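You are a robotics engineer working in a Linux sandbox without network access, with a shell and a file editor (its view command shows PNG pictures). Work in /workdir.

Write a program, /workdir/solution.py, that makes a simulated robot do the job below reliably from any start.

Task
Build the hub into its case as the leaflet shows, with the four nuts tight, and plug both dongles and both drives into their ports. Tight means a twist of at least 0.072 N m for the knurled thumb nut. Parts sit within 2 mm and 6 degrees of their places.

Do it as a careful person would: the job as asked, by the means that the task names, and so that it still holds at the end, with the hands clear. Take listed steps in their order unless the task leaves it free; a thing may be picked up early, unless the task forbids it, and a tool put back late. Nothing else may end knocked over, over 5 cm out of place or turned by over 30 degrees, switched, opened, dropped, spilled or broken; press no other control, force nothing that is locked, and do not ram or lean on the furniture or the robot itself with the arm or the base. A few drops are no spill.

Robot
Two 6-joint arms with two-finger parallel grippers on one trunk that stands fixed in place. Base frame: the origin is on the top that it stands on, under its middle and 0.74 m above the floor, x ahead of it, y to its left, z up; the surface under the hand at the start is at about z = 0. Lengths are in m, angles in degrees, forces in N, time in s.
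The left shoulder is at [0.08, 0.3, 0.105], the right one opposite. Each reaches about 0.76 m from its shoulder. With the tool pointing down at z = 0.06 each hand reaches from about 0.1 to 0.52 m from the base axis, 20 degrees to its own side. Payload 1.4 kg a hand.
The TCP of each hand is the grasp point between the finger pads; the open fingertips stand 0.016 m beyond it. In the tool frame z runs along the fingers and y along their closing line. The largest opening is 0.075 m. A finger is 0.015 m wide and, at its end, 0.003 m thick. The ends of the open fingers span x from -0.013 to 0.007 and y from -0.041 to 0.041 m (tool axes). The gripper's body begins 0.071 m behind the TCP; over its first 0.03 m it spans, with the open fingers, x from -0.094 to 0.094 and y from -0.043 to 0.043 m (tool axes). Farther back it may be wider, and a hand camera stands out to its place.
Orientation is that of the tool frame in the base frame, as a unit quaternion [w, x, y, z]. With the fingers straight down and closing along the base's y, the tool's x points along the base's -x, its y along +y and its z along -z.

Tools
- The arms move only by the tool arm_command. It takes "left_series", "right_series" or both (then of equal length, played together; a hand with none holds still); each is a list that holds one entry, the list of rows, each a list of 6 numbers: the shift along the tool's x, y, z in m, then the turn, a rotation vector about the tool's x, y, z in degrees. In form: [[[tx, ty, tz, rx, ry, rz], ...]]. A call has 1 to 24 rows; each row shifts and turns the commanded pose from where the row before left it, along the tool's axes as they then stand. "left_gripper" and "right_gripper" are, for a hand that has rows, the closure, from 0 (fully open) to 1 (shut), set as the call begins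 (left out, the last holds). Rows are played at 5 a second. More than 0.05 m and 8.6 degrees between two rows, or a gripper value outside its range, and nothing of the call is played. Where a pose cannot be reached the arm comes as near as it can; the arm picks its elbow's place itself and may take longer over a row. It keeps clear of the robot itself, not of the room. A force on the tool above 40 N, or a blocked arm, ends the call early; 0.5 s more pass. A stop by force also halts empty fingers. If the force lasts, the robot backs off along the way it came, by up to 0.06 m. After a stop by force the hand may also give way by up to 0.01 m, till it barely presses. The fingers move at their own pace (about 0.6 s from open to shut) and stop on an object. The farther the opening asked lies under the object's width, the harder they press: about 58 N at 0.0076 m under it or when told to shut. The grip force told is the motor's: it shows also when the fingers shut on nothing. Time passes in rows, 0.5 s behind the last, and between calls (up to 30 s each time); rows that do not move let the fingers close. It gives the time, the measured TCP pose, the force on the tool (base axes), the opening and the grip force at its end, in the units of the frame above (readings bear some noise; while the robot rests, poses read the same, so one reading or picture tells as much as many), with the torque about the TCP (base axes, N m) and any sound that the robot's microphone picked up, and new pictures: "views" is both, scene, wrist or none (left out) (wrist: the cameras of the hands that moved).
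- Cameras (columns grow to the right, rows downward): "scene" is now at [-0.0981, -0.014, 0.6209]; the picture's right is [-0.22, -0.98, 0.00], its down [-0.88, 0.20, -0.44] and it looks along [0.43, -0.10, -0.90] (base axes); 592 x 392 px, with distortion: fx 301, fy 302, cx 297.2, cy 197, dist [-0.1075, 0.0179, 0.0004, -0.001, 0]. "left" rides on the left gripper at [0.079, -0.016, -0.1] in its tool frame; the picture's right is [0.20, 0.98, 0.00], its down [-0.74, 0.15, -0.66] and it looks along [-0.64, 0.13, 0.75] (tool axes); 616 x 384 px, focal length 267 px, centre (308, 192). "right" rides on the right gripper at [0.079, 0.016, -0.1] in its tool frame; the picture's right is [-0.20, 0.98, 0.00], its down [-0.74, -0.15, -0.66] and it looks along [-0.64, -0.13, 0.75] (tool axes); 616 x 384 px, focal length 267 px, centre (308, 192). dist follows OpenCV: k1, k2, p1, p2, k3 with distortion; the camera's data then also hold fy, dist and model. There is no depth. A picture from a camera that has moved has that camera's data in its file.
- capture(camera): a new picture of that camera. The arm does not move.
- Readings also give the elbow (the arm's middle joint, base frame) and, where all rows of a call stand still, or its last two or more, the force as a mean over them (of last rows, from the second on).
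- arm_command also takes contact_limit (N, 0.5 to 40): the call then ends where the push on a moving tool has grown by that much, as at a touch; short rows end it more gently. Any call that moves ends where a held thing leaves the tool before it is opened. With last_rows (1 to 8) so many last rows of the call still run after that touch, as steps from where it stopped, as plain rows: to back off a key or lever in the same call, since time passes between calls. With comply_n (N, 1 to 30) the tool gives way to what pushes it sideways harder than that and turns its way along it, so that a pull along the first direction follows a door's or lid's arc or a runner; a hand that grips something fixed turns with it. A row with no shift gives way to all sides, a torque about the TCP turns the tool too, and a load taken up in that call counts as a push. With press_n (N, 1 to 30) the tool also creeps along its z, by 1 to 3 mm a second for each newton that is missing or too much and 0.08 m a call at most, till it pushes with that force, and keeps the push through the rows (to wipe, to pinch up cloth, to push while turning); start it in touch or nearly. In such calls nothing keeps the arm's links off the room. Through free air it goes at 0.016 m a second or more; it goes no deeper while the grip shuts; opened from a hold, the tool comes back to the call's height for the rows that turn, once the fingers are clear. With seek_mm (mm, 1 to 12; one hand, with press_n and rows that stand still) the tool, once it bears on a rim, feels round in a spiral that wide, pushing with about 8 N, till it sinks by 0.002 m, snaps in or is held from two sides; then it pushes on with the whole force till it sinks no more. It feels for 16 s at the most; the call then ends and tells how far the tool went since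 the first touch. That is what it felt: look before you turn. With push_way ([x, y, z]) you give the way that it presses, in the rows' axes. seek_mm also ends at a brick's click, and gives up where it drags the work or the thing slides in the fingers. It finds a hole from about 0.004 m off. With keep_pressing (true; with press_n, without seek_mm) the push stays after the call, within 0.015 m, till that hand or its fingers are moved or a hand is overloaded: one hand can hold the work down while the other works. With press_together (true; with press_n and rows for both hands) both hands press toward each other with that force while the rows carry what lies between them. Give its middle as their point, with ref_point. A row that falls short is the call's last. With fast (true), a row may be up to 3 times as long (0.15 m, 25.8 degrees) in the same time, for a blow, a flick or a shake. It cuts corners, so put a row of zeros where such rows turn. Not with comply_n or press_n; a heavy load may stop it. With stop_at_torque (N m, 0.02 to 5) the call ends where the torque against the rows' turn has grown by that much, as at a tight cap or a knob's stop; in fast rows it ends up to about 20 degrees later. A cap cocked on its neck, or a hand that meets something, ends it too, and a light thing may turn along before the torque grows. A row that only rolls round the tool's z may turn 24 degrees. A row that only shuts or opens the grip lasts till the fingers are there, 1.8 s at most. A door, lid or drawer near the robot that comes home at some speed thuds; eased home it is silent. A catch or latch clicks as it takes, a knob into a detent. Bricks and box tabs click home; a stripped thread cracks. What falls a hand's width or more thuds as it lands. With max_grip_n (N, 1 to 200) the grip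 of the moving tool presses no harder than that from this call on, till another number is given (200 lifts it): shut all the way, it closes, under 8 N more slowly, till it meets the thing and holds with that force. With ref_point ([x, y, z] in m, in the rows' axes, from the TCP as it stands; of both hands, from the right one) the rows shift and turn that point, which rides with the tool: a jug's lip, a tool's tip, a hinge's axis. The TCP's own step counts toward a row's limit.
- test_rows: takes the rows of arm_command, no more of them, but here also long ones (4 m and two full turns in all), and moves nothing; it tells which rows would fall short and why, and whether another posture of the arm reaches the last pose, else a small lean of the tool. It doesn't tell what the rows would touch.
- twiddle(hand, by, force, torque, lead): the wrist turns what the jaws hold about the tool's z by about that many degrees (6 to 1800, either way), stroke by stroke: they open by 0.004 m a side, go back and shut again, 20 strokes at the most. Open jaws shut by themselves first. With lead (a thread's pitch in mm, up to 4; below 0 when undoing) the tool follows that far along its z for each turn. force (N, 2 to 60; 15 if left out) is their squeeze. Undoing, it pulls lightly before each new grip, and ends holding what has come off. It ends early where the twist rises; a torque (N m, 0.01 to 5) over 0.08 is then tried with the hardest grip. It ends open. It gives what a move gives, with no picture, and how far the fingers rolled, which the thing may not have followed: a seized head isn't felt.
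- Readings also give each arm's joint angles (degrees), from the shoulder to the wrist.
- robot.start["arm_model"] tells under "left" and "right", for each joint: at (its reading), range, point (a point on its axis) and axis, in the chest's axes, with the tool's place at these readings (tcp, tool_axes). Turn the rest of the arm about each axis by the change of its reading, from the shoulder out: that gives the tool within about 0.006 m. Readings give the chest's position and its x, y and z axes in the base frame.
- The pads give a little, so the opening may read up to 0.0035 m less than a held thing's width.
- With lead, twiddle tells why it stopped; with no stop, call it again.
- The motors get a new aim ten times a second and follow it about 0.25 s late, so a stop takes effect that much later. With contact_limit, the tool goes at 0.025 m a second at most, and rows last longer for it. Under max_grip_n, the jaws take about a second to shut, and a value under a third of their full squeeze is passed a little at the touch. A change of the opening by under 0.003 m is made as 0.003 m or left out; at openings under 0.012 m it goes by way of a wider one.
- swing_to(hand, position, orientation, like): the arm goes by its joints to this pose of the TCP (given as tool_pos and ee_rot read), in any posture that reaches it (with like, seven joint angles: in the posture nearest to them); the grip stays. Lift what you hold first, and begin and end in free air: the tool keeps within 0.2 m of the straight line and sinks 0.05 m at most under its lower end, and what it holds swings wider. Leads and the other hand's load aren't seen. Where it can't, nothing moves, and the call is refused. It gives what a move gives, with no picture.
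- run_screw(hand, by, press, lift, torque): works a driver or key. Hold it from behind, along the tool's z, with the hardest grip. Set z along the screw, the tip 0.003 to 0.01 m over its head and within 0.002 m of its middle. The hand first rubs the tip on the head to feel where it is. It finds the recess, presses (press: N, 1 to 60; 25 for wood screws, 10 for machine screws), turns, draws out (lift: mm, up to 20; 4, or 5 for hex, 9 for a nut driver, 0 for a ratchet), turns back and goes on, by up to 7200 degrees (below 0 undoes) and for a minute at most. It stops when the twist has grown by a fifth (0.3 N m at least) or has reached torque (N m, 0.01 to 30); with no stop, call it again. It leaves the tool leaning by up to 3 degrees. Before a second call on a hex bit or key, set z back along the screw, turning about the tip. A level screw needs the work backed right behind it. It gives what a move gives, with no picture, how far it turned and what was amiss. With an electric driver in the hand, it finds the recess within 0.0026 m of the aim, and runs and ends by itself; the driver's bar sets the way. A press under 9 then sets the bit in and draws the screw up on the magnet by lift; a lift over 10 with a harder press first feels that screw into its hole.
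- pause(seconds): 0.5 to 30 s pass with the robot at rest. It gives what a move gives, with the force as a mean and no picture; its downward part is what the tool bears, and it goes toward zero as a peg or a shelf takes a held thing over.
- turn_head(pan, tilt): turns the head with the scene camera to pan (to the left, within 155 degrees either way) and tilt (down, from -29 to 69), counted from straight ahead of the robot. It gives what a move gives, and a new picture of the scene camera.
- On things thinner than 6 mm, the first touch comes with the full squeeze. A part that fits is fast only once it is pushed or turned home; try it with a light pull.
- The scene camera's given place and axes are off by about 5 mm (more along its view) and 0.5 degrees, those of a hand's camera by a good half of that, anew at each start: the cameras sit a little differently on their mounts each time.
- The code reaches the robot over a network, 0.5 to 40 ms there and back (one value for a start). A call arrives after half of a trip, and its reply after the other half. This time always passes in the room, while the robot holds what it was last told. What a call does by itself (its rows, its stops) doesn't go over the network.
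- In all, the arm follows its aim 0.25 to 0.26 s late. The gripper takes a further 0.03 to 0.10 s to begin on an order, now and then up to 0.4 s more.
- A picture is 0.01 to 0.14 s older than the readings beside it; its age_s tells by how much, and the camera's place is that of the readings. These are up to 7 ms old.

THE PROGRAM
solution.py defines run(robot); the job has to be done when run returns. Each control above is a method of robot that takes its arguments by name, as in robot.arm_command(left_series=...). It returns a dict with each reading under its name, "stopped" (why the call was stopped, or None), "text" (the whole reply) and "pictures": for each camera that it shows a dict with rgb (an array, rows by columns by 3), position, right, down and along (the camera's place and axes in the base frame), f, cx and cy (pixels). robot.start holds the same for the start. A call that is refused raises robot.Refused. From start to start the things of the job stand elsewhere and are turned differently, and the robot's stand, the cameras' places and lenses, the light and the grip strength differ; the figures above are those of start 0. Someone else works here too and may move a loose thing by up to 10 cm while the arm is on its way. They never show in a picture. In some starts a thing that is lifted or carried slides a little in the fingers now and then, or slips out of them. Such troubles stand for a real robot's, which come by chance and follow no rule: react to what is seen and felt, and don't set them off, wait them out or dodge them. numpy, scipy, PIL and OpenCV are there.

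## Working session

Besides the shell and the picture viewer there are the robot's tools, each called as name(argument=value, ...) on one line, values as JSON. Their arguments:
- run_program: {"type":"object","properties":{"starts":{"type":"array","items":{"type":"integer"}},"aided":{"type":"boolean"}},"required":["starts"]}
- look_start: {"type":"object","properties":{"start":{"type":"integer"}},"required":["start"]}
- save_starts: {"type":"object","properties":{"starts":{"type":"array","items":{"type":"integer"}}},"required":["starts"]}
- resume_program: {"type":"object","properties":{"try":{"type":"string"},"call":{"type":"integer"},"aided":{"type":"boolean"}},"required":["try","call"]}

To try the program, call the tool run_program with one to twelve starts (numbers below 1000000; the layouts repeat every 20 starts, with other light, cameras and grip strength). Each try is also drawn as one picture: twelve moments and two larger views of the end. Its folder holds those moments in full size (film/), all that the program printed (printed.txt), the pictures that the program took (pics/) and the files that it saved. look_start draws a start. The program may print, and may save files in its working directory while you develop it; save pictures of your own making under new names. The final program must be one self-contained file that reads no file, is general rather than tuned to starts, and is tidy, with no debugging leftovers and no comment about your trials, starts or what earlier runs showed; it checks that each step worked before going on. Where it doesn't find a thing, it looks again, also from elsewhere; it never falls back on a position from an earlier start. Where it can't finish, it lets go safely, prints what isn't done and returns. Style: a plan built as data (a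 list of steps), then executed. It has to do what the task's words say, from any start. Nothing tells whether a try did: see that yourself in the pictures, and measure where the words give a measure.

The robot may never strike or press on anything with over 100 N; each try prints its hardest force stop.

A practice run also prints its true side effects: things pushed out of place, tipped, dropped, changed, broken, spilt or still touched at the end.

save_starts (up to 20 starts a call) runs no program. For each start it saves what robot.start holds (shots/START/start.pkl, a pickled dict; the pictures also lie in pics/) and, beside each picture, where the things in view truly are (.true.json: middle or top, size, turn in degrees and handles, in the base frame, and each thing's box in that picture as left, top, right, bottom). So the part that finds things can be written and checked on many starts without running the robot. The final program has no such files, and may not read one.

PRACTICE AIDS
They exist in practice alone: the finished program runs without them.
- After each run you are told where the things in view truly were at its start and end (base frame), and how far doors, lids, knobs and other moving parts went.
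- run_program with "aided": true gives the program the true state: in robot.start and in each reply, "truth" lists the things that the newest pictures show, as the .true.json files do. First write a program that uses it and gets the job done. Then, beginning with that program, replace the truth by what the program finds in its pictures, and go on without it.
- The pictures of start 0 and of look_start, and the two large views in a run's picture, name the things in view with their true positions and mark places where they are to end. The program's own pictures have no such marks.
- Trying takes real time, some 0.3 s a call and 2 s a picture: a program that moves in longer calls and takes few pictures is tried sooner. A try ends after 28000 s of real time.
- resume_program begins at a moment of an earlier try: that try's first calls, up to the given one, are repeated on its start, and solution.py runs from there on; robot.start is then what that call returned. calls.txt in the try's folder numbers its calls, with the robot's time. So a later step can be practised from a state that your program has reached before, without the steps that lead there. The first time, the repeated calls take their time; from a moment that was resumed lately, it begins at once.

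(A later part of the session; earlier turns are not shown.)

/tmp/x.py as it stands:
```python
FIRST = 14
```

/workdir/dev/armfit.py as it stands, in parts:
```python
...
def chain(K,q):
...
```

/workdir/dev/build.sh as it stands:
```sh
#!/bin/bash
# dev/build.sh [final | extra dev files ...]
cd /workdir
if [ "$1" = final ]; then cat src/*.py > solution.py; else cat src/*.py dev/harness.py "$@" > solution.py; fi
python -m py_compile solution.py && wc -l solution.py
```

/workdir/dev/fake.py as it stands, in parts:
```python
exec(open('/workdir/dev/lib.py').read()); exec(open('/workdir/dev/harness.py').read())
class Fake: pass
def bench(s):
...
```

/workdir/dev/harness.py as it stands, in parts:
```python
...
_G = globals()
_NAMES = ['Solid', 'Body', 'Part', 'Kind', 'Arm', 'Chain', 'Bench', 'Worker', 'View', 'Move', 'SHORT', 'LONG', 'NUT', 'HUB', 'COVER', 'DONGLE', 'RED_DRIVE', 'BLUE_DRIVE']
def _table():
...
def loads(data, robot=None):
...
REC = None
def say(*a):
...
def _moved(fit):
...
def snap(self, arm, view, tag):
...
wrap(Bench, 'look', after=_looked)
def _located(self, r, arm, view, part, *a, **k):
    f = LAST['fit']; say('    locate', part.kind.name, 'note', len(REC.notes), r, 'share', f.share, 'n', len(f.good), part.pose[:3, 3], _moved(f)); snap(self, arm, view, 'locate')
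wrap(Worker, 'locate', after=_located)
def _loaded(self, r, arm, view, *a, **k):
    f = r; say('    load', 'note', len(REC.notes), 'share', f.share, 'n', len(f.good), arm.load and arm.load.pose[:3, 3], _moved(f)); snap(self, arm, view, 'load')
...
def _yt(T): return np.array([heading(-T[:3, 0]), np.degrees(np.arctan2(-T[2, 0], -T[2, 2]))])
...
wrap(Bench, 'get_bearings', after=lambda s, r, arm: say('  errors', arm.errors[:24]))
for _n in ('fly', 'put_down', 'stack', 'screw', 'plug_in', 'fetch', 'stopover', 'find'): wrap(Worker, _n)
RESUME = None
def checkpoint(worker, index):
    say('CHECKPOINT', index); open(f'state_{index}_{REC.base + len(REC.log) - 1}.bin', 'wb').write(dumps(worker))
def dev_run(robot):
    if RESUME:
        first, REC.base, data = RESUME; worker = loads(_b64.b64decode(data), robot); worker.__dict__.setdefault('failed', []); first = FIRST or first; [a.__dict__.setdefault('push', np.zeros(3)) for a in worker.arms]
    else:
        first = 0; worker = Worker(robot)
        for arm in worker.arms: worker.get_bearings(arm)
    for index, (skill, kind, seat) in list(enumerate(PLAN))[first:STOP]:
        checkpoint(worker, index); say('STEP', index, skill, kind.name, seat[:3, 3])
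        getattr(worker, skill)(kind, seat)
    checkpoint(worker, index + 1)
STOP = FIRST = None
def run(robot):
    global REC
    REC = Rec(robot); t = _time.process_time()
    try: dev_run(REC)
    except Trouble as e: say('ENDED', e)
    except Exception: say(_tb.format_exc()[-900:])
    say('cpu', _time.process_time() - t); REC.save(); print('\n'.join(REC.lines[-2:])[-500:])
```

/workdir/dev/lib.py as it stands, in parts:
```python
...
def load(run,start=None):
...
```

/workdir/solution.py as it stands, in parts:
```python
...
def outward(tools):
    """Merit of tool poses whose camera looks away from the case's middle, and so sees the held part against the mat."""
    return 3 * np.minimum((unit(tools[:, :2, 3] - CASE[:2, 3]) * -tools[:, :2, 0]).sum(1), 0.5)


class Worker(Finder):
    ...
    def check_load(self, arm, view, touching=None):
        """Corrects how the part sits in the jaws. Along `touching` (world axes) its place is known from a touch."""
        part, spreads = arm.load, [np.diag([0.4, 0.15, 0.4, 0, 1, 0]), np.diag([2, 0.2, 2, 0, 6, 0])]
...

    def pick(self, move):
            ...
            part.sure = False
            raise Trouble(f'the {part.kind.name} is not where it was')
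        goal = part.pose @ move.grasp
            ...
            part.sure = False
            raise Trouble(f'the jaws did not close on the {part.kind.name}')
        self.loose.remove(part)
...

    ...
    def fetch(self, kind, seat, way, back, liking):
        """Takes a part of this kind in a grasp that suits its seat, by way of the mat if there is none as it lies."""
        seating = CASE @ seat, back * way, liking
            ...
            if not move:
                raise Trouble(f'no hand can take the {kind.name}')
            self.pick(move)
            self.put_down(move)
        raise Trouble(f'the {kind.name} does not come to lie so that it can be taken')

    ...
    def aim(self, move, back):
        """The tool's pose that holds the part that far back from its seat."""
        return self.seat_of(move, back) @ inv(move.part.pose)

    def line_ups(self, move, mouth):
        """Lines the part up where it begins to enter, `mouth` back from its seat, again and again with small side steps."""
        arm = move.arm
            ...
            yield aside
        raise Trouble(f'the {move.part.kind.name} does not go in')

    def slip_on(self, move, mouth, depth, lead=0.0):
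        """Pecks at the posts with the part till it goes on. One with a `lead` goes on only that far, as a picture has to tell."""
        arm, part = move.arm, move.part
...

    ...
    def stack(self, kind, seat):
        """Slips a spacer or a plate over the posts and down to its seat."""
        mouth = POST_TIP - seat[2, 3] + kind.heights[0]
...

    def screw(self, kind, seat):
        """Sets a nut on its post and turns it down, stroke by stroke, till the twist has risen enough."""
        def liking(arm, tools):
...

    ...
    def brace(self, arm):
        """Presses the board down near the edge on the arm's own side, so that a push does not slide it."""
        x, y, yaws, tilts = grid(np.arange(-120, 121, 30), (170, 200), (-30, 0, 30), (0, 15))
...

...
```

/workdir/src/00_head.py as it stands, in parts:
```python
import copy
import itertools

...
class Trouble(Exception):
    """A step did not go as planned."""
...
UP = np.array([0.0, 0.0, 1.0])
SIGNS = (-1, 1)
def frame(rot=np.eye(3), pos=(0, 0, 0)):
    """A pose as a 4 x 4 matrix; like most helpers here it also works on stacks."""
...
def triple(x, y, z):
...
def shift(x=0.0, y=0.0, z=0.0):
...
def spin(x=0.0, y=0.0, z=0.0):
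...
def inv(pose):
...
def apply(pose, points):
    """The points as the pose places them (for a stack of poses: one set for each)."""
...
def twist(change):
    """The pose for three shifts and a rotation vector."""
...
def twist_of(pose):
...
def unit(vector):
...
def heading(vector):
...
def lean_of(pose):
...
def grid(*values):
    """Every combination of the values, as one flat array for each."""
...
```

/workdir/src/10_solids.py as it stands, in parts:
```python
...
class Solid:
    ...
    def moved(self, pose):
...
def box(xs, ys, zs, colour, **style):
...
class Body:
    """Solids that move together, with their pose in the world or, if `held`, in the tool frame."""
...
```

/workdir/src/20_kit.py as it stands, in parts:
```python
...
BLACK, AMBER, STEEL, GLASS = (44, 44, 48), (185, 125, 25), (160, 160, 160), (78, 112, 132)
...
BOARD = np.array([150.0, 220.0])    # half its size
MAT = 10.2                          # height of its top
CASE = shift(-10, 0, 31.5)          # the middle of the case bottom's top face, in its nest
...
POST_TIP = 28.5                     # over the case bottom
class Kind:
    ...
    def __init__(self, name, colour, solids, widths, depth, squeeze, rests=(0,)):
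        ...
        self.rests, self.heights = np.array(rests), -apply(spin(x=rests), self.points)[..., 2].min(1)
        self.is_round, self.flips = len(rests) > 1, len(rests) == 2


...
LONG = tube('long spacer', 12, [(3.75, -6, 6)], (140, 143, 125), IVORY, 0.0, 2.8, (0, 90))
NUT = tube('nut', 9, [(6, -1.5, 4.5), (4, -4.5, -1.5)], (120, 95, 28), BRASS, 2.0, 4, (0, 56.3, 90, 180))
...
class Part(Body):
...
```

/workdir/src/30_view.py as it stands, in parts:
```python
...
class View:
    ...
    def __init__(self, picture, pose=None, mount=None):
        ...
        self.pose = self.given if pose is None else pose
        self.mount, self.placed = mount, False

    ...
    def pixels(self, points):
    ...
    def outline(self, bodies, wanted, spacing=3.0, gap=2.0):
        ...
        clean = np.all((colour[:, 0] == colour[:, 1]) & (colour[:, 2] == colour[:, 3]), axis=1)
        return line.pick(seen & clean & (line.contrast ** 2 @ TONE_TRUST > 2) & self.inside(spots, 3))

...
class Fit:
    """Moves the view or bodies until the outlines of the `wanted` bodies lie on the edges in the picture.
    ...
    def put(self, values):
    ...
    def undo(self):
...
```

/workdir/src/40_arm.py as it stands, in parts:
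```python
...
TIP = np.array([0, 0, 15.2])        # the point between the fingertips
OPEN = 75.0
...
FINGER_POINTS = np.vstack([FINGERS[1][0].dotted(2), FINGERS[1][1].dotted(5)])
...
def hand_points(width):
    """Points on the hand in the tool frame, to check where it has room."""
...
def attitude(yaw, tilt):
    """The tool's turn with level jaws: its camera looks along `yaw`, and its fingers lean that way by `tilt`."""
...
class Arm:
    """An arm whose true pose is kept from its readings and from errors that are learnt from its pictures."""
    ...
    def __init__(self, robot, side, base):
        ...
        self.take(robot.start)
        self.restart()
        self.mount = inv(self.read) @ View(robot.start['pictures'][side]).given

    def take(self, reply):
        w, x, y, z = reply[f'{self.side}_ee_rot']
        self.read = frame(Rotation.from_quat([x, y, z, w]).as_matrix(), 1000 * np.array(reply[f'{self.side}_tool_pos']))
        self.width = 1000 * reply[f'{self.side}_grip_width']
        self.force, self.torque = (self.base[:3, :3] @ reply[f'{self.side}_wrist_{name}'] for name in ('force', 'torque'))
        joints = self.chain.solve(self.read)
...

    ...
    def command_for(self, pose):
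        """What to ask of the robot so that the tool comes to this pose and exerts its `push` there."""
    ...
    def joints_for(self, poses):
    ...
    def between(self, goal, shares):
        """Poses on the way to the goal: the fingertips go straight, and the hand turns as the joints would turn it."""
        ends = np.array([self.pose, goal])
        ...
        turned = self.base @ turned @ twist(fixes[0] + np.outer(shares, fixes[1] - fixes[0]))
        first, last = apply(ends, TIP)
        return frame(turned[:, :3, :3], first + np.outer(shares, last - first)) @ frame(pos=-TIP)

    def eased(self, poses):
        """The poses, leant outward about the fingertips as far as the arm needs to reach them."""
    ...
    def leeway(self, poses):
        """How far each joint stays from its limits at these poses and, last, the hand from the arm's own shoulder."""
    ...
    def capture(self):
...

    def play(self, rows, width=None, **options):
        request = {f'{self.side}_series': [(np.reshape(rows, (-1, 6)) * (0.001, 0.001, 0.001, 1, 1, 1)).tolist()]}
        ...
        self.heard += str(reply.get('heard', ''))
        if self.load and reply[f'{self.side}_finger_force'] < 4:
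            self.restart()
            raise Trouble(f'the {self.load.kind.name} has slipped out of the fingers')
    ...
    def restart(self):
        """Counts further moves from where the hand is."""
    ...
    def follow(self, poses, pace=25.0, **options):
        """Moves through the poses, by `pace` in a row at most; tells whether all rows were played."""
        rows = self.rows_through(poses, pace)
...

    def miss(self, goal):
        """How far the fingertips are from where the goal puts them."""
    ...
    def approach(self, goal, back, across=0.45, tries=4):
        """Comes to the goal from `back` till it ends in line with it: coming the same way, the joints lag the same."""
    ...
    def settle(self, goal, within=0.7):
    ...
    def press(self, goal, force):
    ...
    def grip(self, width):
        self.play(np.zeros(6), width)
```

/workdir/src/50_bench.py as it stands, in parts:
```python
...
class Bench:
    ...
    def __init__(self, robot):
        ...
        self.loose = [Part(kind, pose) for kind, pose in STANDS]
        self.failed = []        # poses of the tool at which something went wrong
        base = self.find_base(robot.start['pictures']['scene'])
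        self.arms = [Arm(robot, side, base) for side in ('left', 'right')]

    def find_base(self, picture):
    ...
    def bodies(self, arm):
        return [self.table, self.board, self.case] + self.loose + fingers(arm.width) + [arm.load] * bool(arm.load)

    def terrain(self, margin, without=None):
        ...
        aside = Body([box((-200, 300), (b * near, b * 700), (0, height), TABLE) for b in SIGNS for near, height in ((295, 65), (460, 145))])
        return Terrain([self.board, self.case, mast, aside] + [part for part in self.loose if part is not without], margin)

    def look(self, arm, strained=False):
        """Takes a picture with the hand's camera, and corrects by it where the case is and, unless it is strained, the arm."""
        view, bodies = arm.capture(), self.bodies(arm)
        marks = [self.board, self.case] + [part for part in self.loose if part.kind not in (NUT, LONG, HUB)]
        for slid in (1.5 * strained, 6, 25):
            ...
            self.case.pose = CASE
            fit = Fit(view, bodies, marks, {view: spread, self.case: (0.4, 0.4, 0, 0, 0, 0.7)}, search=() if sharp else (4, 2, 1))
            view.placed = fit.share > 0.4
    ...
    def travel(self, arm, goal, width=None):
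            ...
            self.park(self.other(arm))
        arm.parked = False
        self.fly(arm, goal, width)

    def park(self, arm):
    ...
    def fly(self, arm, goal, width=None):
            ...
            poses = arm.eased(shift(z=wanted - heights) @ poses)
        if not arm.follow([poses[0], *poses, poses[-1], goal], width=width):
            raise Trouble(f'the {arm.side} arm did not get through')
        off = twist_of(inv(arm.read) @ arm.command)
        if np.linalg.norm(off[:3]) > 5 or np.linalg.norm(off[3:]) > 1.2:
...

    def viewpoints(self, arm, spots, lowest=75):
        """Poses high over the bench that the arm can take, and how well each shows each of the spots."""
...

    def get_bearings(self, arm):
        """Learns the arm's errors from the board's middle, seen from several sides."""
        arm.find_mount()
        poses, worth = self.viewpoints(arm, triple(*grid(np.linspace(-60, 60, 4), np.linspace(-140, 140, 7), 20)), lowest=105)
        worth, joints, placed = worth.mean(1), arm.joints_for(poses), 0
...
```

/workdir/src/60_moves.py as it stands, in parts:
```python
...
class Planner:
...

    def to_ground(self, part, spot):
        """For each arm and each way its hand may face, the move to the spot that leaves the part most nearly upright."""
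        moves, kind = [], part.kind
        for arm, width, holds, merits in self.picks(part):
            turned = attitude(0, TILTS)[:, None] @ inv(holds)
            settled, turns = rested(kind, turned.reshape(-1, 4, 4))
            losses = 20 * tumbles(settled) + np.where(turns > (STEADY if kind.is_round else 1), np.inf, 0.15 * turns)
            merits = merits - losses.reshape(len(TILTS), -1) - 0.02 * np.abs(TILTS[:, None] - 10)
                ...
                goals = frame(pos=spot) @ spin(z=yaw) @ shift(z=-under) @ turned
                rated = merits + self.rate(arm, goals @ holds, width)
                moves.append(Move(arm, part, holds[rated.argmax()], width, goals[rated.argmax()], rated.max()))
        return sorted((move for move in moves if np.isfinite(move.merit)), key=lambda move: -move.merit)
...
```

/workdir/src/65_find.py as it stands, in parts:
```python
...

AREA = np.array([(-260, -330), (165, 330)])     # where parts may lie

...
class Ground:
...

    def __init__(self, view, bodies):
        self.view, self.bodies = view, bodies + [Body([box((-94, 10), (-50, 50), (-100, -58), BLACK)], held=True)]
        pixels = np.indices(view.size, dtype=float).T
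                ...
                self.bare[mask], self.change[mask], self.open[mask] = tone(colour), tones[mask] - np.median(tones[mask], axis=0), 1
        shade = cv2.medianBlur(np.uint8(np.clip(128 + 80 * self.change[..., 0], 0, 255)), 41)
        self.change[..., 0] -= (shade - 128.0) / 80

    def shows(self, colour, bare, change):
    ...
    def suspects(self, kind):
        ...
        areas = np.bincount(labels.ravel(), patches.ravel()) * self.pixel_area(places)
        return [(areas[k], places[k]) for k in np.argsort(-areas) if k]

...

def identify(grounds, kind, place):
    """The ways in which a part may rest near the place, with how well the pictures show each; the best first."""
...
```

View /tmp/s.png

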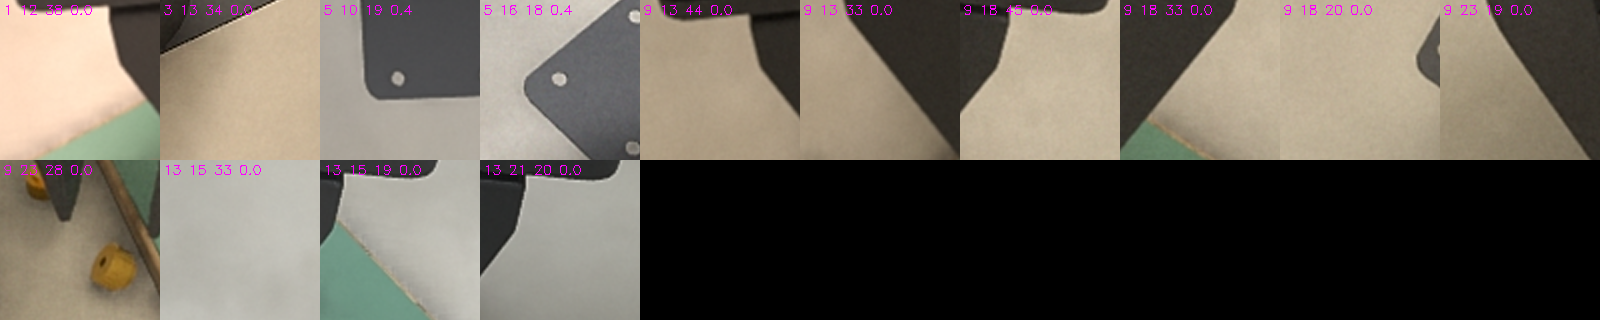

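```bash
cd /workdir; cp -r src old/src_026; python - <<'E'
def sub(p, *pairs):
    s=open(p).read()
    for a,b in pairs:
        assert a in s, (p,a)
        s=s.replace(a,b)
    open(p,'w').write(s)
def cut(p,a,b,new):
    s=open(p).read(); i=s.index(a); j=s.index(b,i) if b else len(s); open(p,'w').write(s[:i]+new+s[j:])
sub('src/30_view.py',("TONE_TRUST > 2)","TONE_TRUST > 1.35)"),
    ("self.mount, self.placed = mount, False","self.mount, self.placed, self.bodies = mount, False, []"))
sub('src/40_arm.py',('''        """Poses on the way to the goal: the fingertips go straight, and the hand turns as the joints would turn it."""''',
 '''        """Poses on the way to the goal: the fingertips go round the arm's foot, and the hand turns as the joints would turn it."""'''),
 ('''        first, last = apply(ends, TIP)
        return frame(turned[:, :3, :3], first + np.outer(shares, last - first)) @ frame(pos=-TIP)
''','''        tips = apply(ends, TIP) - self.foot
        first, last = np.c_[heading(tips), np.linalg.norm(tips[:, :2], axis=1), tips[:, 2]]
        angles, radii, heights = (first + np.outer(shares, last - first)).T
        return frame(turned[:, :3, :3], self.foot + (spin(z=angles) @ shift(radii, 0, heights))[:, :3, 3]) @ frame(pos=-TIP)
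'''),
 ('''        if self.load and reply[f'{self.side}_finger_force'] < 4:
''','''        if self.load and self.squeeze < 4:
'''),
 ('''        self.width = 1000 * reply[f'{self.side}_grip_width']
''','''        self.width, self.squeeze = 1000 * reply[f'{self.side}_grip_width'], reply[f'{self.side}_finger_force']
'''),
 ('''        """Moves through the poses, by `pace` in a row at most; tells whether all rows were played."""''','''        """Moves through the poses, by `pace` in a row at most."""'''),
 ('''                self.restart()
                return False
        return True
''','''                self.restart()
                raise Trouble(f'the {self.side} arm did not get through')
'''))
sub('src/50_bench.py',('''        if not arm.follow([poses[0], *poses, poses[-1], goal], width=width):
            raise Trouble(f'the {arm.side} arm did not get through')
''','''        arm.follow([poses[0], *poses, poses[-1], goal], width=width)
'''),
 ('''        self.failed = []        # poses of the tool at which something went wrong
        base = self.find_base(robot.start['pictures']['scene'])
        self.arms = [Arm(robot, side, base) for side in ('left', 'right')]
''','''        self.attempted, self.failed = None, []      # the tool's latest goal, and those at which something went wrong
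        self.dice = np.random.default_rng(1)
        base = self.find_base(robot.start['pictures']['scene'])
        self.arms = [Arm(robot, side, base) for side in ('left', 'right')]
        self.plates = Body([box((15, 106), (195 * b, 410 * b), (0, 4), BLACK, sharp=False) for b in SIGNS], base)
'''),
 ("return [self.table, self.board, self.case] + self.loose + fingers","return [self.table, self.plates, self.board, self.case] + self.loose + fingers"),
 ("return Terrain([self.board, self.case, mast, aside]","return Terrain([self.plates, self.board, self.case, mast, aside]"),
 ('''        view, bodies = arm.capture(), self.bodies(arm)
''','''        view = arm.capture()
        view.bodies = self.bodies(arm)
'''),
 ("fit = Fit(view, bodies, marks, {view: spread","fit = Fit(view, view.bodies, marks, {view: spread"),
 ('''        arm.parked = False
        self.fly(arm, goal, width)
''','''        arm.parked, self.attempted = False, goal
        self.fly(arm, goal, width)
'''))
cut('src/50_bench.py','    def viewpoints(','    def get_bearings(','''    def viewpoints(self, arm, spots, lowest):
        """Poses over the bench that the arm can take, how well each shows each of the spots, and from what direction."""
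        x, y, z, yaw, tilt, roll = self.dice.uniform((-230, -300, lowest, -180, -40, -20), (170, 300, 135, 180, 20, 20), (4000, 6)).T
        poses = shift(x, y, z) @ attitude(yaw, tilt) @ spin(x=roll) @ frame(pos=-TIP)
        poses = poses[arm.leeway(poses).min(1) > 6]
        poses = poses[self.terrain(25).room(poses, hand_points(0)[::5]) > 25]
        cameras = poses @ arm.mount
        seen, lines = apply(inv(cameras), spots), unit(cameras[:, None, :3, 3] - spots)
        across, down = np.moveaxis(seen[..., :2] / np.maximum(seen[..., 2:], 1), -1, 0)
        free = (np.abs(across) < 1.05) & (np.abs(down) < 0.65) & (np.abs(across) > 0.8 * down + 0.25)
        nearness = np.interp(np.linalg.norm(seen, axis=-1), (120, 240, 380), (1, 0.7, 0))
        return poses, free * np.clip((lines[..., 2] - 0.45) / 0.3, 0, 1) * nearness, lines

    def tour(self, spots, interest, count, lowest=50):
        """Views from one place after another, each of which shows much of the spots, and from a new side."""
        options = {arm: self.viewpoints(arm, spots, lowest) for arm in self.arms}
        for _ in range(count):
            gains = {arm: worth @ interest * (0.6 if arm.parked else 1) for arm, (_, worth, _) in options.items()}
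            arm = max(gains, key=lambda arm: gains[arm].max())
            pose, shown, line = (field[gains[arm].argmax()].copy() for field in options[arm])
            for _, worth, lines in options.values():
                worth *= 1 - np.minimum(shown / 0.6, 1) * (0.75 + 0.24 * np.exp(4 * ((lines * line).sum(-1) - 1)))
            self.travel(arm, pose, width=0)
            yield self.look(arm)

''')
sub('src/50_bench.py',("poses, worth = self.viewpoints(arm, triple(*grid(np.linspace(-60, 60, 4), np.linspace(-140, 140, 7), 20)), lowest=105)",
 "poses, worth, _ = self.viewpoints(arm, triple(*grid(np.linspace(-60, 60, 4), np.linspace(-140, 140, 7), 20)), 105)"))
sub('src/65_find.py',("AREA = np.array([(-260, -330), (165, 330)])","AREA = np.array([(-260, -290), (165, 290)])"),
 ('''    def __init__(self, view, bodies):
        self.view, self.bodies = view, bodies + [''','''    def __init__(self, view):
        self.view, self.bodies = view, view.bodies + ['''),
 ('''        shade = cv2.medianBlur(np.uint8(np.clip(128 + 80 * self.change[..., 0], 0, 255)), 41)
        self.change[..., 0] -= (shade - 128.0) / 80
''','''        # Shade is the median brightness nearby; covered pixels vote for black and white in turn, which cancels out.
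        votes = np.where(self.open, np.clip(128 + 80 * self.change[..., 0], 0, 255), pixels.sum(-1) % 2 * 255)
        self.change[..., 0] -= self.open * (cv2.medianBlur(np.uint8(votes), 41) - 128.0) / 80
'''),
 ("        return [(areas[k], places[k]) for k in np.argsort(-areas) if k]","        return [places[k] for k in np.argsort(-areas) if 0.2 < areas[k] / kind.radius ** 2 < 4]"))
cut('src/65_find.py','def identify(',None,'''def locate(view, part, spread):
    """Corrects where a part lies, within deviations along and about the world's axes; gives the fit."""
    spread = np.multiply(spread, (1, 1, 1, 1, 1, not (part.kind.is_round and abs(part.pose[2, 2]) > 0.9)))
    bodies = view.bodies + [part] * (part not in view.bodies)
    fit = Fit(view, bodies, [part], {part: along_axes(part.pose, spread)}, search=(2, 1), spacing=1.5)
    if fit.share < 0.4:
        fit.undo()
    return fit


def identify(views, kind, place):
    """The part of this kind that rests near the place as the views show it, if there is one."""
    grounds, found = [Ground(view) for view in views], []
    offsets = triple(*grid(*[np.linspace(-1, 1, 13) * max(6, kind.radius / 2)] * 2), 0)
    for rest, height in zip(kind.rests, kind.heights):
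        yaws = [0] if kind.is_round and rest % 180 == 0 else YAWS[:12] if kind.flips else YAWS
        parts = [Part(kind, shift(*place[:2], ground_at(place) + height) @ spin(z=yaw) @ spin(x=rest)) for yaw in yaws]
        scores = np.mean([[ground.likeness(part, offsets) for part in parts] for ground in grounds], 0) / kind.radius ** 2
        which, offset = np.unravel_index(scores.argmax(), scores.shape)
        part = parts[which]
        part.pose = frame(pos=offsets[offset]) @ part.pose
        shares = sorted(locate(view, part, (1, 1, 0, 0, 0, 6)).share for view in views)
        found.append((scores.max(), np.mean(shares[-2:]), part))
    say('   identify', kind.name, place, *[f'| {lean_of(p.pose):.0f} {a:.2f} {b:.2f} {p.pose[:2, 3]} {heading(p.pose[:3, 0]):.0f}' for a, b, p in found])
    score, share, part = max(found, key=lambda trial: trial[0] + trial[1])
    return part if score > 0.15 and share > 0.35 else None


class Finder(Bench):
    """Keeps track of the loose parts, and looks for those that are missing."""

    def __init__(self, robot):
        super().__init__(robot)
        self.missing = [(kind, None) for kind in 4 * (LONG, NUT)]   # with the place where each was last known to be

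    def lose(self, part, place):
        self.loose = [other for other in self.loose if other is not part]
        self.missing.append((part.kind, place))

    def search(self):
        """Looks over the bench till all missing parts are found, first where they were last."""
        spots = triple(*grid(*(np.arange(low, high, 20) for low, high in (AREA + ((40, 20), (0, 0))).T)), MAT)
        interest = 1 + sum(30 * np.exp(-(np.linalg.norm(spots - place, axis=1) / 90) ** 2) for _, place in self.missing if place is not None)
        checked = []
        for view in self.tour(spots, interest * np.ones(len(spots)), 22 if self.missing else 0, lowest=75):
            ground = Ground(view)
            for kind in dict(self.missing):
                for place in ground.suspects(kind):
                    known = [part.pose[:3, 3] for part in self.loose if part.kind is kind] + checked
                    near = np.linalg.norm(place - view.pose[:3, 3]) < 320
                    if near and kind in dict(self.missing) and all(np.linalg.norm(place - other) > 9 for other in known):
                        checked.append(place)
                        self.inspect(kind, place)
            if not self.missing:
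                return

    def inspect(self, kind, place):
        """Takes a close look from three sides at what may be a missing part."""
        part = identify(list(self.tour(place[None], np.ones(1), 3)), kind, place)
        if part and all(np.linalg.norm((part.pose - other.pose)[:3, 3]) > 6 for other in self.loose):
            self.loose.append(part)
            del self.missing[[missed for missed, _ in self.missing].index(kind)]

    def find(self, kind):
        """The loose parts of this kind, those that stand upright first."""
        if not any(part.kind is kind for part in self.loose):
            self.search()
        parts = [part for part in self.loose if part.kind is kind]
        if not parts:
            raise Trouble(f'the {kind.name} is not to be found')
        return sorted(parts, key=lambda part: tumbles(part.pose))
''')
sub('src/60_moves.py',('''    def to_ground(self, part, spot):
        """For each arm and each way its hand may face, the move to the spot that leaves the part most nearly upright."""
        moves, kind = [], part.kind
        for arm, width, holds, merits in self.picks(part):
''','''    def to_ground(self, part, spot, picks=None):
        """For each arm and each way its hand may face, the move to the spot that leaves the part most nearly upright."""
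        moves, kind = [], part.kind
        for arm, width, holds, merits in picks or self.picks(part):
'''),
('''                rated = merits + self.rate(arm, goals @ holds, width)
''','''                rated = np.where(self.terrains[2].room(goals, kind.points) > -1, merits + self.rate(arm, goals @ holds, width), -np.inf)
'''))
E
grep -n "self.bodies(arm)\|self.locate\|attempted\|sure" src/*.py | cut -c1-150
```

```text
src/50_bench.py:40:        self.attempted, self.failed = None, []      # the tool's latest goal, and those at which something went wrong
src/50_bench.py:79:        view.bodies = self.bodies(arm)
src/50_bench.py:104:        arm.parked, self.attempted = False, goal
src/70_skills.py:30:            fits.append(Fit(view, self.bodies(arm), [part], {part: along_axes(part.pose, spread)}, search=(1.5, 1), spacing=1.5))
src/70_skills.py:39:        self.attempted = part.pose @ move.grasp
src/70_skills.py:41:        if not self.locate(arm, self.look(arm), part):
src/70_skills.py:42:            part.sure = False
src/70_skills.py:49:            part.sure = False
src/70_skills.py:70:        self.attempted = goal = move.goal @ move.grasp
src/70_skills.py:149:        """Makes sure by a picture that a part has come to its seat, and from then on counts it to the case."""
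src/70_skills.py:151:        say('confirm', self.locate(arm, view, part, (0.3, 0.3, 3)), twist_of(inv(self.case.pose @ seat) @ part.pose))
```

```bash
cd /workdir; python - <<'E'
exec(open('/dev/stdin').read()) if 0 else None
open('/workdir/dev/ed.py','w').write('''def sub(p, *pairs):
    s=open(p).read()
    for a,b in pairs:
        assert a in s, (p,a)
        s=s.replace(a,b)
    open(p,'w').write(s)
def cut(p,a,b,new):
    s=open(p).read(); i=s.index(a); j=s.index(b,i) if b else len(s); open(p,'w').write(s[:i]+new+s[j:])
''')
exec(open('dev/ed.py').read())
cut('src/40_arm.py','    def play(','    def miss(','''    def play(self, rows, width=None):
        request = {f'{self.side}_series': [(np.array(rows) * (0.001, 0.001, 0.001, 1, 1, 1)).tolist()]}
        if width is not None:
            request[f'{self.side}_gripper'] = float(np.clip(1 - width / OPEN, 0, 1))
        reply = self.take(self.robot.arm_command(**request))
        self.heard += str(reply.get('heard', ''))
        for row in rows:
            self.command = self.command @ twist(row)
        cut_short = reply['stopped'] or any('reach' in key or 'would meet' in key for key in reply)
        if cut_short:
            self.restart()
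        if self.has_lost_load:
            raise Trouble(f'the {self.load.kind.name} has slipped out of the fingers')
        if cut_short:
            raise Trouble(f'the {self.side} arm did not get through')

    @property
    def has_lost_load(self):
        return self.load is not None and self.squeeze < 4

    def restart(self):
        """Counts further moves from where the hand is."""
        self.command, self.trim, self.push = self.read, np.zeros(3), np.zeros(3)

    def follow(self, poses, pace=25.0, width=None):
        """Moves through the poses, by `pace` in a row at most and in the steps of 0.1 mm that the robot takes."""
        rows, command = [], self.command
        for pose in poses:
            wanted = self.command_for(frame(pos=self.trim) @ pose)
            change = twist_of(inv(command) @ wanted)
            for left in range(int(max(np.linalg.norm(change[:3]) / pace, np.linalg.norm(change[3:]) / 8)) + 1, 0, -1):
                rows.append(np.round(twist_of(inv(command) @ wanted) / left, 1))
                command = command @ twist(rows[-1])
        for first in range(0, len(rows), 24):
            self.play(rows[first:first + 24], width)

''')
sub('src/40_arm.py',("self.play(np.zeros(6), width)","self.play([np.zeros(6)], width)"))
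sub('src/60_moves.py',("(STEADY if kind.is_round else 1)","(STEADY if kind.is_round else 6)"))
sub('src/20_kit.py',("        self.is_round, self.flips = len(rests) > 1, len(rests) == 2\n","        self.is_round, self.flips, self.front = len(rests) > 1, len(rests) == 2, None\n"))
E
cat > src/70_skills.py <<'E'
# ---------------------------------------------------------------- handling parts


class Handler(Finder):
    """Takes parts, carries them and lays them down."""

    def check_load(self, arm, view, touching=None):
        """Corrects how the part sits in the jaws. Along `touching` (world axes) its place is known from a touch."""
        part, spreads = arm.load, [np.diag([0.4, 0.15, 0.4, 0, 1, 0]), np.diag([2, 0.2, 2, 0, 6, 0])]
        if touching is not None:
            way = touching @ arm.pose[:3, :3]
            for spread in spreads:
                spread[:3, 0], spread[:3, 2] = 3 * spread[0, 0] * unit(np.cross((0, 1, 0), way)), 0.2 * way
        fits = []
        for spread in spreads:
            fits.append(Fit(view, view.bodies, [part], {part: along_axes(part.pose, spread)}, search=(1.5, 1), spacing=1.5))
            fits[-1].undo()
        fit = fits[int(fits[1].share > fits[0].share + 0.15)]
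        fit.put(fit.values * (fit.share > 0.3))
        return fit

    def pick(self, move):
        arm, part = move.arm, move.part
        rise = apply(part.pose, part.kind.points)[:, 2].max() - lowest(part.pose @ move.grasp, FINGER_POINTS) + 3
        self.travel(arm, arm.eased(shift(z=[rise + 5]) @ part.pose @ move.grasp)[0], width=move.width + 2 * GAP)
        fit = locate(self.look(arm), part, (3, 3, 0, 0, 0, 9))
        if fit.share < 0.4 and len(fit.good) > 15:
            self.lose(part, part.pose[:3, 3])
            raise Trouble(f'the {part.kind.name} is not where it was')
        goal = part.pose @ move.grasp
        arm.settle(arm.eased(shift(z=[rise]) @ goal)[0], within=1.5)
        arm.settle(goal, within=1.0)
        arm.grip(move.width - part.kind.squeeze)
        if not move.width - min(part.kind.squeeze - 0.7, 4) < arm.width < move.width + 1:
            self.lose(part, part.pose[:3, 3])
            raise Trouble(f'the jaws did not close on the {part.kind.name}')
        self.loose.remove(part)
        part.hold(inv(move.grasp))
        arm.load = part
        # Pressed on its support, the part is at a known height, and so one picture tells how it sits in the jaws.
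        arm.follow([shift(z=-3) @ goal] * 2, pace=2)
        view = self.look(arm, strained=True)
        part.pose = twist(twist_of(arm.mount @ inv(view.pose) @ goal) * (1, 0, 1, 0, 1, 0)) @ part.pose
        self.check_load(arm, view, touching=UP)
        arm.follow(arm.eased(shift(z=[6, 16]) @ goal), pace=4)

    def let_go(self, arm):
        arm.load = None
        arm.grip(arm.width + 2 * GAP)

    def rise(self, arm):
        arm.follow(arm.eased(shift(z=[7, 14, 20]) @ arm.pose), pace=7)

    def put_down(self, move):
        arm, kind = move.arm, move.part.kind
        goal = move.goal @ move.grasp
        self.travel(arm, arm.eased(shift(z=[10]) @ goal)[0])
        self.check_load(arm, self.look(arm))
        under = min(lowest(goal @ arm.load.pose, kind.points), lowest(goal, FINGER_POINTS))
        arm.settle(shift(z=MAT + 4 - under) @ goal, within=2)
        arm.follow([shift(z=MAT - 1.5 - under) @ goal] * 2, pace=2)
        self.loose.append(at_rest(kind, arm.pose @ arm.load.pose))
        self.let_go(arm)
        self.rise(arm)

    def free_spots(self, part):
        """Places on the mat with room for the fingers; first those that both arms reach well."""
        spots = triple(*grid(np.arange(-125, 126, 25), np.arange(-200, 201, 25), MAT))
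        spots = spots[np.all(np.abs(spots[:, :2]) < BOARD - 0.6 * part.kind.radius - 15, axis=1)]
        spots = spots[self.terrain(22, without=part).room(frame(pos=spots), np.zeros((1, 3))) > -1]
        return spots[np.argsort(np.max([np.linalg.norm(spots - arm.foot, axis=1) for arm in self.arms], 0))][:40:2]

    def fetch(self, kind, seat, way, back, liking):
        """Takes a part of this kind in a grasp that suits its seat, by way of the mat if there is none as it lies."""
        seating = CASE @ seat, back * way, liking
        for _ in range(6):
            parts = self.find(kind)
            move = best_of(Planner(self, part).to_seat(part, *seating) for part in parts)
            if move:
                self.pick(move)
                move.way = way
                return move
            moves = (Planner(self, part).stopover(part, self.free_spots(part), *seating) for part in parts)
            move = next(filter(None, moves), None)
            if not move:
                raise Trouble(f'no hand can take the {kind.name}')
            self.pick(move)
            self.put_down(move)
        raise Trouble(f'the {kind.name} does not come to lie so that it can be taken')

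    def clear_hands(self):
        """Takes the hands off whatever they touch; what they still hold is laid on the mat."""
        for arm in self.arms:
            if arm.has_lost_load:
                self.lose(arm.load, apply(arm.pose, TIP))
                arm.load = None
        for arm in sorted(self.arms, key=lambda arm: arm.load is None):
            if not arm.parked:
                arm.relax()
                if arm.load and arm.load.kind.front:
                    arm.follow([frame(pos=-14 * (arm.pose @ arm.load.pose)[:3, 0]) @ arm.pose] * 2, pace=3)
                if not arm.load and arm.squeeze > 4 and arm.width > 2:
                    self.let_go(arm)
                self.rise(arm)
        for arm in self.arms:
            if arm.load:
                planner, hold = Planner(self, None), [(arm, arm.width, inv(arm.load.pose)[None], np.zeros(1))]
                moves = (move for spot in self.free_spots(arm.load) for move in planner.to_ground(arm.load, spot, hold))
                move = next(moves, None)
                if not move:
                    raise Trouble(f'there is no place for the {arm.load.kind.name}')
                self.put_down(move)


# ---------------------------------------------------------------- fitting parts

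# How far beside the aim each further peck goes: across the jaws' closing line, and along it.
PECKS = np.array([(0, 0), (0, 0), (0, 0), (0.9, 0), (-0.9, 0), (0, 0.8), (0, -0.8), (1.7, 0), (-1.7, 0), (0, 0)])
STROKE = -7.5 * np.arange(29)   # the turns that a nut goes through in one grip
CONE = 1.8                      # how far a nut sinks on a post's tip before it is turned
TWIST = 0.13                    # N m; a nut is turned till it takes that much more than when it runs free
SOCKET = 9.5                    # how far a plug goes in
PUSHES = np.arange(2, 23, 2.5)  # N; a plug is pushed ever harder till it snaps home
BRACE = 18                      # N with which the other hand holds the board down meanwhile
ATTEMPTS = 7


def outward(tools):
    """Merit of tool poses whose camera looks away from the case's middle, and so sees the held part against the mat."""
    return 3 * np.minimum((unit(tools[:, :2, 3] - CASE[:2, 3]) * -tools[:, :2, 0]).sum(1), 0.5)


def mouth_of(kind, seat):
    """How high over its seat a part meets the tips of the posts."""
    return POST_TIP - seat[2, 3] + kind.heights[0]


class Worker(Handler):
    """Puts parts in their places."""

    def __init__(self, robot):
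        super().__init__(robot)
        self.threaded, self.twists = None, []   # the move of a nut that is on its post, and its twist every 30 degrees

    def seat_of(self, move, back=0.0):
        return self.case.pose @ inv(CASE) @ frame(pos=np.multiply.outer(back, move.way)) @ move.goal

    def aim(self, move, back):
        """The tool's pose that holds the part that far back from its seat."""
        return self.seat_of(move, back) @ inv(move.part.pose)

    def line_ups(self, move, mouth):
        """Lines the part up where it begins to enter, `mouth` back from its seat, again and again with small side steps."""
        arm = move.arm
        for across, along in PECKS:
            arm.follow([self.aim(move, mouth + 5)], pace=3)
            self.check_load(arm, self.look(arm))
            jaws = arm.pose[:3, 1]
            aside = frame(pos=along * jaws + across * np.cross(move.way, jaws))
            arm.approach(aside @ self.aim(move, mouth + 3), 5 * move.way)
            say('   peck', across, along)
            yield aside
        raise Trouble(f'the {move.part.kind.name} does not go in')

    def slip_on(self, move, mouth, depth, lead=0.0):
        """Pecks at the posts with the part till it goes on. One with a `lead` goes on only that far, as a picture has to tell."""
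        arm, part = move.arm, move.part
        self.travel(arm, arm.eased(self.aim(move, [mouth + 9]))[0])
        for aside in self.line_ups(move, mouth):
            arm.follow([aside @ self.aim(move, mouth - depth)] * 2, pace=1.5)
            miss = arm.miss(self.aim(move, mouth))
            say('   pecked', miss, arm.force)
            if not lead and miss[2] > min(5.5, mouth - 2) and np.linalg.norm(miss[:2]) < 2.5:
                return
            if miss[2] < 5 and part.kind.is_round:
                view = self.look(arm, strained=True)
                self.check_load(arm, view)
                tool = view.pose @ inv(arm.mount)
                placed = tool @ part.pose
                off = (self.seat_of(move, mouth - lead) - placed)[:3, 3]
                say('   blocked', off, np.cross(unit((placed - view.pose)[:3, 3]), off))
                if lead and np.linalg.norm(np.cross(unit((placed - view.pose)[:3, 3]), off)) < 0.55:
                    part.pose = inv(tool) @ frame(pos=off) @ placed
                    return
                part.pose = inv(tool) @ shift(z=off[2] + lead - 0.3) @ placed
                self.check_load(arm, view, touching=UP)

    def stack(self, kind, seat):
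        """Slips a spacer or a plate over the posts and down to its seat."""
        mouth = mouth_of(kind, seat)
        move = self.fetch(kind, seat, UP, mouth + 4, lambda arm, tools: kind.is_round * outward(tools) - 0.08 * np.abs(tilt_of(tools) - 12))
        self.slip_on(move, mouth, min(9, mouth + 2))
        move.arm.follow([self.aim(move, -0.5)] * 2, pace=3)
        say('   down', move.arm.miss(self.aim(move, 0)), move.arm.force)
        self.let_go(move.arm)

    def stroke(self, move, height, hold):
        """Turns the nut as far as the wrist allows or till it is tight, opens the jaws, and tells whether it is tight."""
        arm, twists = move.arm, self.twists
        poses = self.seat_of(move, height) @ spin(z=STROKE) @ hold
        for last in range(4, np.minimum.accumulate(arm.leeway(poses).min(1) > 0).sum(), 4):
            arm.follow(poses[last - 3:last + 1])
            twists.append(arm.torque[2])
            if len(twists) > 20 and twists[-1] > np.median(twists) + TWIST:
                arm.follow([poses[last] @ inv(hold) @ spin(z=-7) @ hold])
                say('   tight', arm.torque[2], np.median(twists), np.array(twists[-12:]), len(twists))
                self.let_go(arm)
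                return True
        self.let_go(arm)
        arm.follow(shift(z=1) @ poses[last::-1])
        return False

    def screw(self, kind, seat):
        """Sets a nut on its post and turns it down, stroke by stroke, till the twist has risen enough."""
        def liking(arm, tools):
            roll = arm.joints_for(tools)[:, 5]
            return np.where((np.abs(tilt_of(tools)) < 6) & (roll > 60), -np.abs(tilt_of(tools)) - 0.05 * np.abs(roll - 100), -np.inf)

        mouth, resumed = mouth_of(kind, seat), self.threaded is not None
        if not resumed:
            move = self.fetch(kind, seat, UP, mouth + 2, liking)
            self.slip_on(move, mouth, 6, lead=CONE)
            self.threaded, self.twists, move.arm.load = move, [], None
            self.stroke(move, mouth - CONE - 2, inv(move.part.pose))
        move, arm = self.threaded, self.threaded.arm
        hold = attitude(heading(-move.grasp[:3, 0]), 0) @ shift(z=kind.depth - TIP[2])
        if resumed:
            self.travel(arm, self.seat_of(move, mouth + 10) @ hold, width=move.width + 2 * GAP)
        for _ in range(14):
            height = max(mouth - CONE - len(self.twists) / 24, 0.3)
            view = self.look(arm)
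            nut = Part(kind, self.seat_of(move, height))
            say('   nut', height, locate(view, nut, (0.3, 0.3, 1.5, 0, 0, 0)).share, (nut.pose - self.seat_of(move))[:3, 3])
            arm.settle(self.seat_of(move, height) @ hold, within=1.2)
            arm.grip(move.width - 9)
            if arm.width < move.width - 4:
                self.threaded = None
                self.lose(move.part, CASE[:3, 3])
                raise Trouble('the nut has fallen off its post')
            if self.stroke(move, height, hold):
                self.threaded = None
                return
        raise Trouble('the nut does not get tight')

    def brace(self, arm):
        """Presses the board down near the edge on the arm's own side, so that a push does not slide it."""
        x, y, yaws, tilts = grid(np.arange(-120, 121, 30), (170, 200), (-30, 0, 30), (0, 15))
        tools = shift(x, y * arm.sign, MAT) @ attitude(yaws, tilts) @ frame(pos=-TIP)
        merits = Planner(self, None).rate(arm, shift(z=2) @ tools, 20) + 0.05 * y - 0.01 * np.abs(x)
        arm.parked, goal = False, tools[merits.argmax()]
        self.fly(arm, shift(z=15) @ goal, width=0)
        arm.follow([shift(z=-2) @ goal] * 2, pace=2.5)
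        arm.press(goal, -BRACE * UP)

    def push_home(self, move, aside):
        """Pushes a plug ever harder while it gives; a share of the push goes down, so that the case does not tip."""
        arm, depths = move.arm, []
        arm.heard = ''
        arm.follow([aside @ self.aim(move, SOCKET - 3)] * 2, pace=1.5)
        for force in PUSHES:
            arm.press(aside @ self.aim(move, 2), -force * (move.way + 0.17 * UP))
            depths.append(arm.miss(self.aim(move, SOCKET)) @ move.way)
            if 'snap' in arm.heard or (force > 9 and depths[-1] < min(depths[0] + 0.9, 3)):
                break
        say('   pushed', np.array(depths), twist_of(inv(self.seat_of(move, SOCKET)) @ arm.pose @ move.part.pose), arm.heard)
        arm.relax()
        return 'snap' in arm.heard or depths[-1] > SOCKET - 1.5

    def plug_in(self, kind, seat):
        """Pushes a plug into its port with the hand on that side, while the other one holds the board."""
        def liking(arm, tools):
            return -0.03 * np.abs(tilt_of(tools) - 25) - (0 if arm.sign * seat[1, 3] > 0 else np.inf)

        move = self.fetch(kind, seat, -seat[:3, 0], SOCKET + 9, liking)
        self.travel(move.arm, self.aim(move, SOCKET + 9))
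        self.brace(self.other(move.arm))
        for aside in self.line_ups(move, SOCKET):
            if self.push_home(move, aside):
                break
        self.let_go(move.arm)

    def confirm(self, kind, seat):
        """Tells by pictures whether a part is at its seat; if so, it counts to the case from then on."""
        place = (CASE @ seat)[:3, 3]
        nearest = min(self.arms, key=lambda arm: np.linalg.norm(apply(arm.pose, TIP) - place))
        for view in itertools.chain([self.look(nearest)], self.tour(place[None], np.ones(1), 4)):
            part = Part(kind, self.case.pose @ seat)
            fit = locate(view, part, (0.3, 2, 0.5, 0, 0, 0) if kind.front else (0.3, 0.3, 2, 0, 0, 0))
            off = np.linalg.norm((part.pose - self.case.pose @ seat)[:3, 3])
            say('   confirm', fit.share, len(fit.good), (part.pose - self.case.pose @ seat)[:3, 3])
            if fit.share >= 0.4 and off < 2:
                self.case.solids = self.case.solids + [solid.moved(seat) for solid in kind.solids]
                return True
        self.lose(part, place)
        return False

    def carry_out(self, skill, kind, seat):
        """Does one step of the plan, and begins again from where things are if something goes wrong."""
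        self.failed, fitted, trouble = [], False, None
        for _ in range(ATTEMPTS):
            try:
                if trouble and not fitted:
                    self.clear_hands()
                    self.search()
                if not fitted:
                    getattr(self, skill)(kind, seat)
                    fitted = True
                self.clear_hands()
                if self.confirm(kind, seat):
                    return
                fitted, trouble = False, Trouble(f'the {kind.name} is not at its seat')
            except Trouble as latest:
                trouble = latest
                self.failed.append(self.attempted)
            say('RETRY', trouble)
        raise trouble
E
python - <<'E'
exec(open('/workdir/dev/ed.py').read())
cut('/workdir/src/90_run.py','def run(',None,'''def run(robot):
    worker, left = None, list(PLAN)
    try:
        worker = Worker(robot)
        worker.prepare()
        while left:
            worker.carry_out(*left[0])
            del left[0]
    except (Trouble, robot.Refused) as trouble:
        print(f'Stopped: {trouble}.')
        print('Not done:', ', '.join(f'{skill} {kind.name}' for skill, kind, _ in left))
    if worker:
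        worker.finish()
''')
s=open('/workdir/src/70_skills.py').read()
s+='''
    def prepare(self):
        for arm in self.arms:
            self.get_bearings(arm)
        self.search()

    def finish(self):
        """Leaves the hands empty and clear of the work, as far as they can move."""
        for action in [self.clear_hands] + [functools.partial(self.park, arm) for arm in self.arms]:
            try:
                action()
            except (Trouble, self.robot.Refused) as trouble:
                print(f'While clearing the hands: {trouble}.')
'''
open('/workdir/src/70_skills.py','w').write(s)
sub('/workdir/src/00_head.py',("import itertools","import functools\nimport itertools"))
p='/workdir/dev/harness.py'
cut(p,"def _located(","def _loaded(",'''_locate = locate
def locate(view, part, spread):
    f = _locate(view, part, spread)
    import sys
    if REC is not None and sys._getframe(1).f_code.co_name in ('pick', 'confirm', 'screw'):
        self = sys._getframe(1).f_locals['self']; arm = [a for a in self.arms if a.mount is view.mount][0]
        say('    locate', part.kind.name, 'note', len(REC.notes), 'share', f.share, 'n', len(f.good), part.pose[:3, 3], _moved(f))
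        keep = self.loose; self.loose = keep + [part] * (part not in keep); snap(self, arm, view, 'locate'); self.loose = keep
    return f
''')
cut(p,"def dev_run(","STOP = FIRST","""def dev_run(robot):
    if RESUME:
        first, REC.base, data = RESUME; worker = loads(_b64.b64decode(data), robot); first = FIRST or first
    else:
        first = 0; worker = Worker(robot); worker.prepare()
    say('MISSING', [k.name for k, _ in worker.missing])
    try:
        for index, step in list(enumerate(PLAN))[first:STOP]:
            checkpoint(worker, index); say('STEP', index, step[0], step[1].name, step[2][:3, 3])
            worker.carry_out(*step)
        checkpoint(worker, STOP or 18)
    finally:
        if STOP is None: worker.finish()
""")
sub(p,("for _n in ('fly', 'put_down', 'stack', 'screw', 'plug_in', 'fetch', 'stopover', 'find')","for _n in ('fly', 'put_down', 'stack', 'screw', 'plug_in', 'fetch', 'stopover', 'find', 'pick', 'clear_hands')"),
 ("'Bench', 'Worker', 'View', 'Move', 'SHORT'","'Bench', 'Worker', 'View', 'Move', 'SHORT'"),
 ("print('\\n'.join(REC.lines[-2:])[-500:])","print('\\n'.join([l for l in REC.lines if 'RETRY' in l or 'ENDED' in l or 'Error' in l or 'MISSING [\\'' in l][-6:] + [l for l in REC.lines if 'STEP' in l][-1:])[-600:])"))
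E
echo "STOP = 1" > /tmp/x.py; dev/build.sh /tmp/x.py; cat > /tmp/pl.py <<'E'
exec(open('/workdir/dev/fake.py').read())
def show(m): return f'{m.arm.side[0]} {m.part.pose[:2,3].round()} {_yt(m.part.pose@m.grasp).round()} -> {m.goal[:2,3].round()} {_yt(m.goal@m.grasp).round()} merit {m.merit:.1f}' if m else None
for s in (0,1,2,3,4,7,8,11,12,13):
    w=bench(s); t=time.time()
    for skill,kind,seat in PLAN:
        if skill=='plug_in':
            seating=CASE@seat,-18.5*seat[:3,0],lambda arm,tools:-0.03*np.abs(tilt_of(tools)-25)-np.where(arm.sign*seat[1,0]<0,0,np.inf)
            parts=[p for p in w.loose if p.kind is kind]
            m=best_of(Planner(w,p).to_seat(p,*seating) for p in parts)
            if not m: m=Planner(w,parts[0]).stopover(parts[0],w.free_spots(parts[0]),*seating); print(s,kind.name,'VIA',show(m),round(time.time()-t))
        w.case.solids=w.case.solids+[x.moved(seat) for x in kind.solids]
        w.loose.remove(m.part) if skill=='plug_in' and m else [w.loose.remove(p) for p in [p for p in w.loose if p.kind is kind][:1]]
E
OMP_NUM_THREADS=1 python /tmp/pl.py
```

```text
1728 solution.py
0 blue drive VIA l [ 46. 155.] [-0. 10.] -> [-100.  -50.] [-30.  10.] merit -5.1 1
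1 blue drive VIA l [ 46. 155.] [-0. 10.] -> [-100.  -75.] [-0. 10.] merit -7.3 0
2 red drive VIA r [  46. -155.] [-0. 10.] -> [-100.   50.] [30. 10.] merit -5.5 1
3 red drive VIA r [  46. -155.] [-0. 10.] -> [-100.   75.] [-0. 10.] merit -7.3 0
4 blue drive VIA l [ 46. 155.] [-0. 10.] -> [-100.  -50.] [-30.  10.] merit -6.8 1
7 red drive VIA r [  46. -155.] [-0. 10.] -> [-100.   25.] [30. 10.] merit -6.8 0
8 blue drive VIA l [ 46. 155.] [-0. 10.] -> [-100.  -75.] [-0. 10.] merit -5.5 0
11 red drive VIA r [  46. -155.] [-0.  5.] -> [-100.   50.] [180.   5.] merit -4.5 1
13 red drive VIA r [  46. -155.] [-0. 10.] -> [-100.   75.] [-0. 10.] merit -8.1 0
```

```bash
cd /workdir; dev/build.sh
```

```text
1727 solution.py
```

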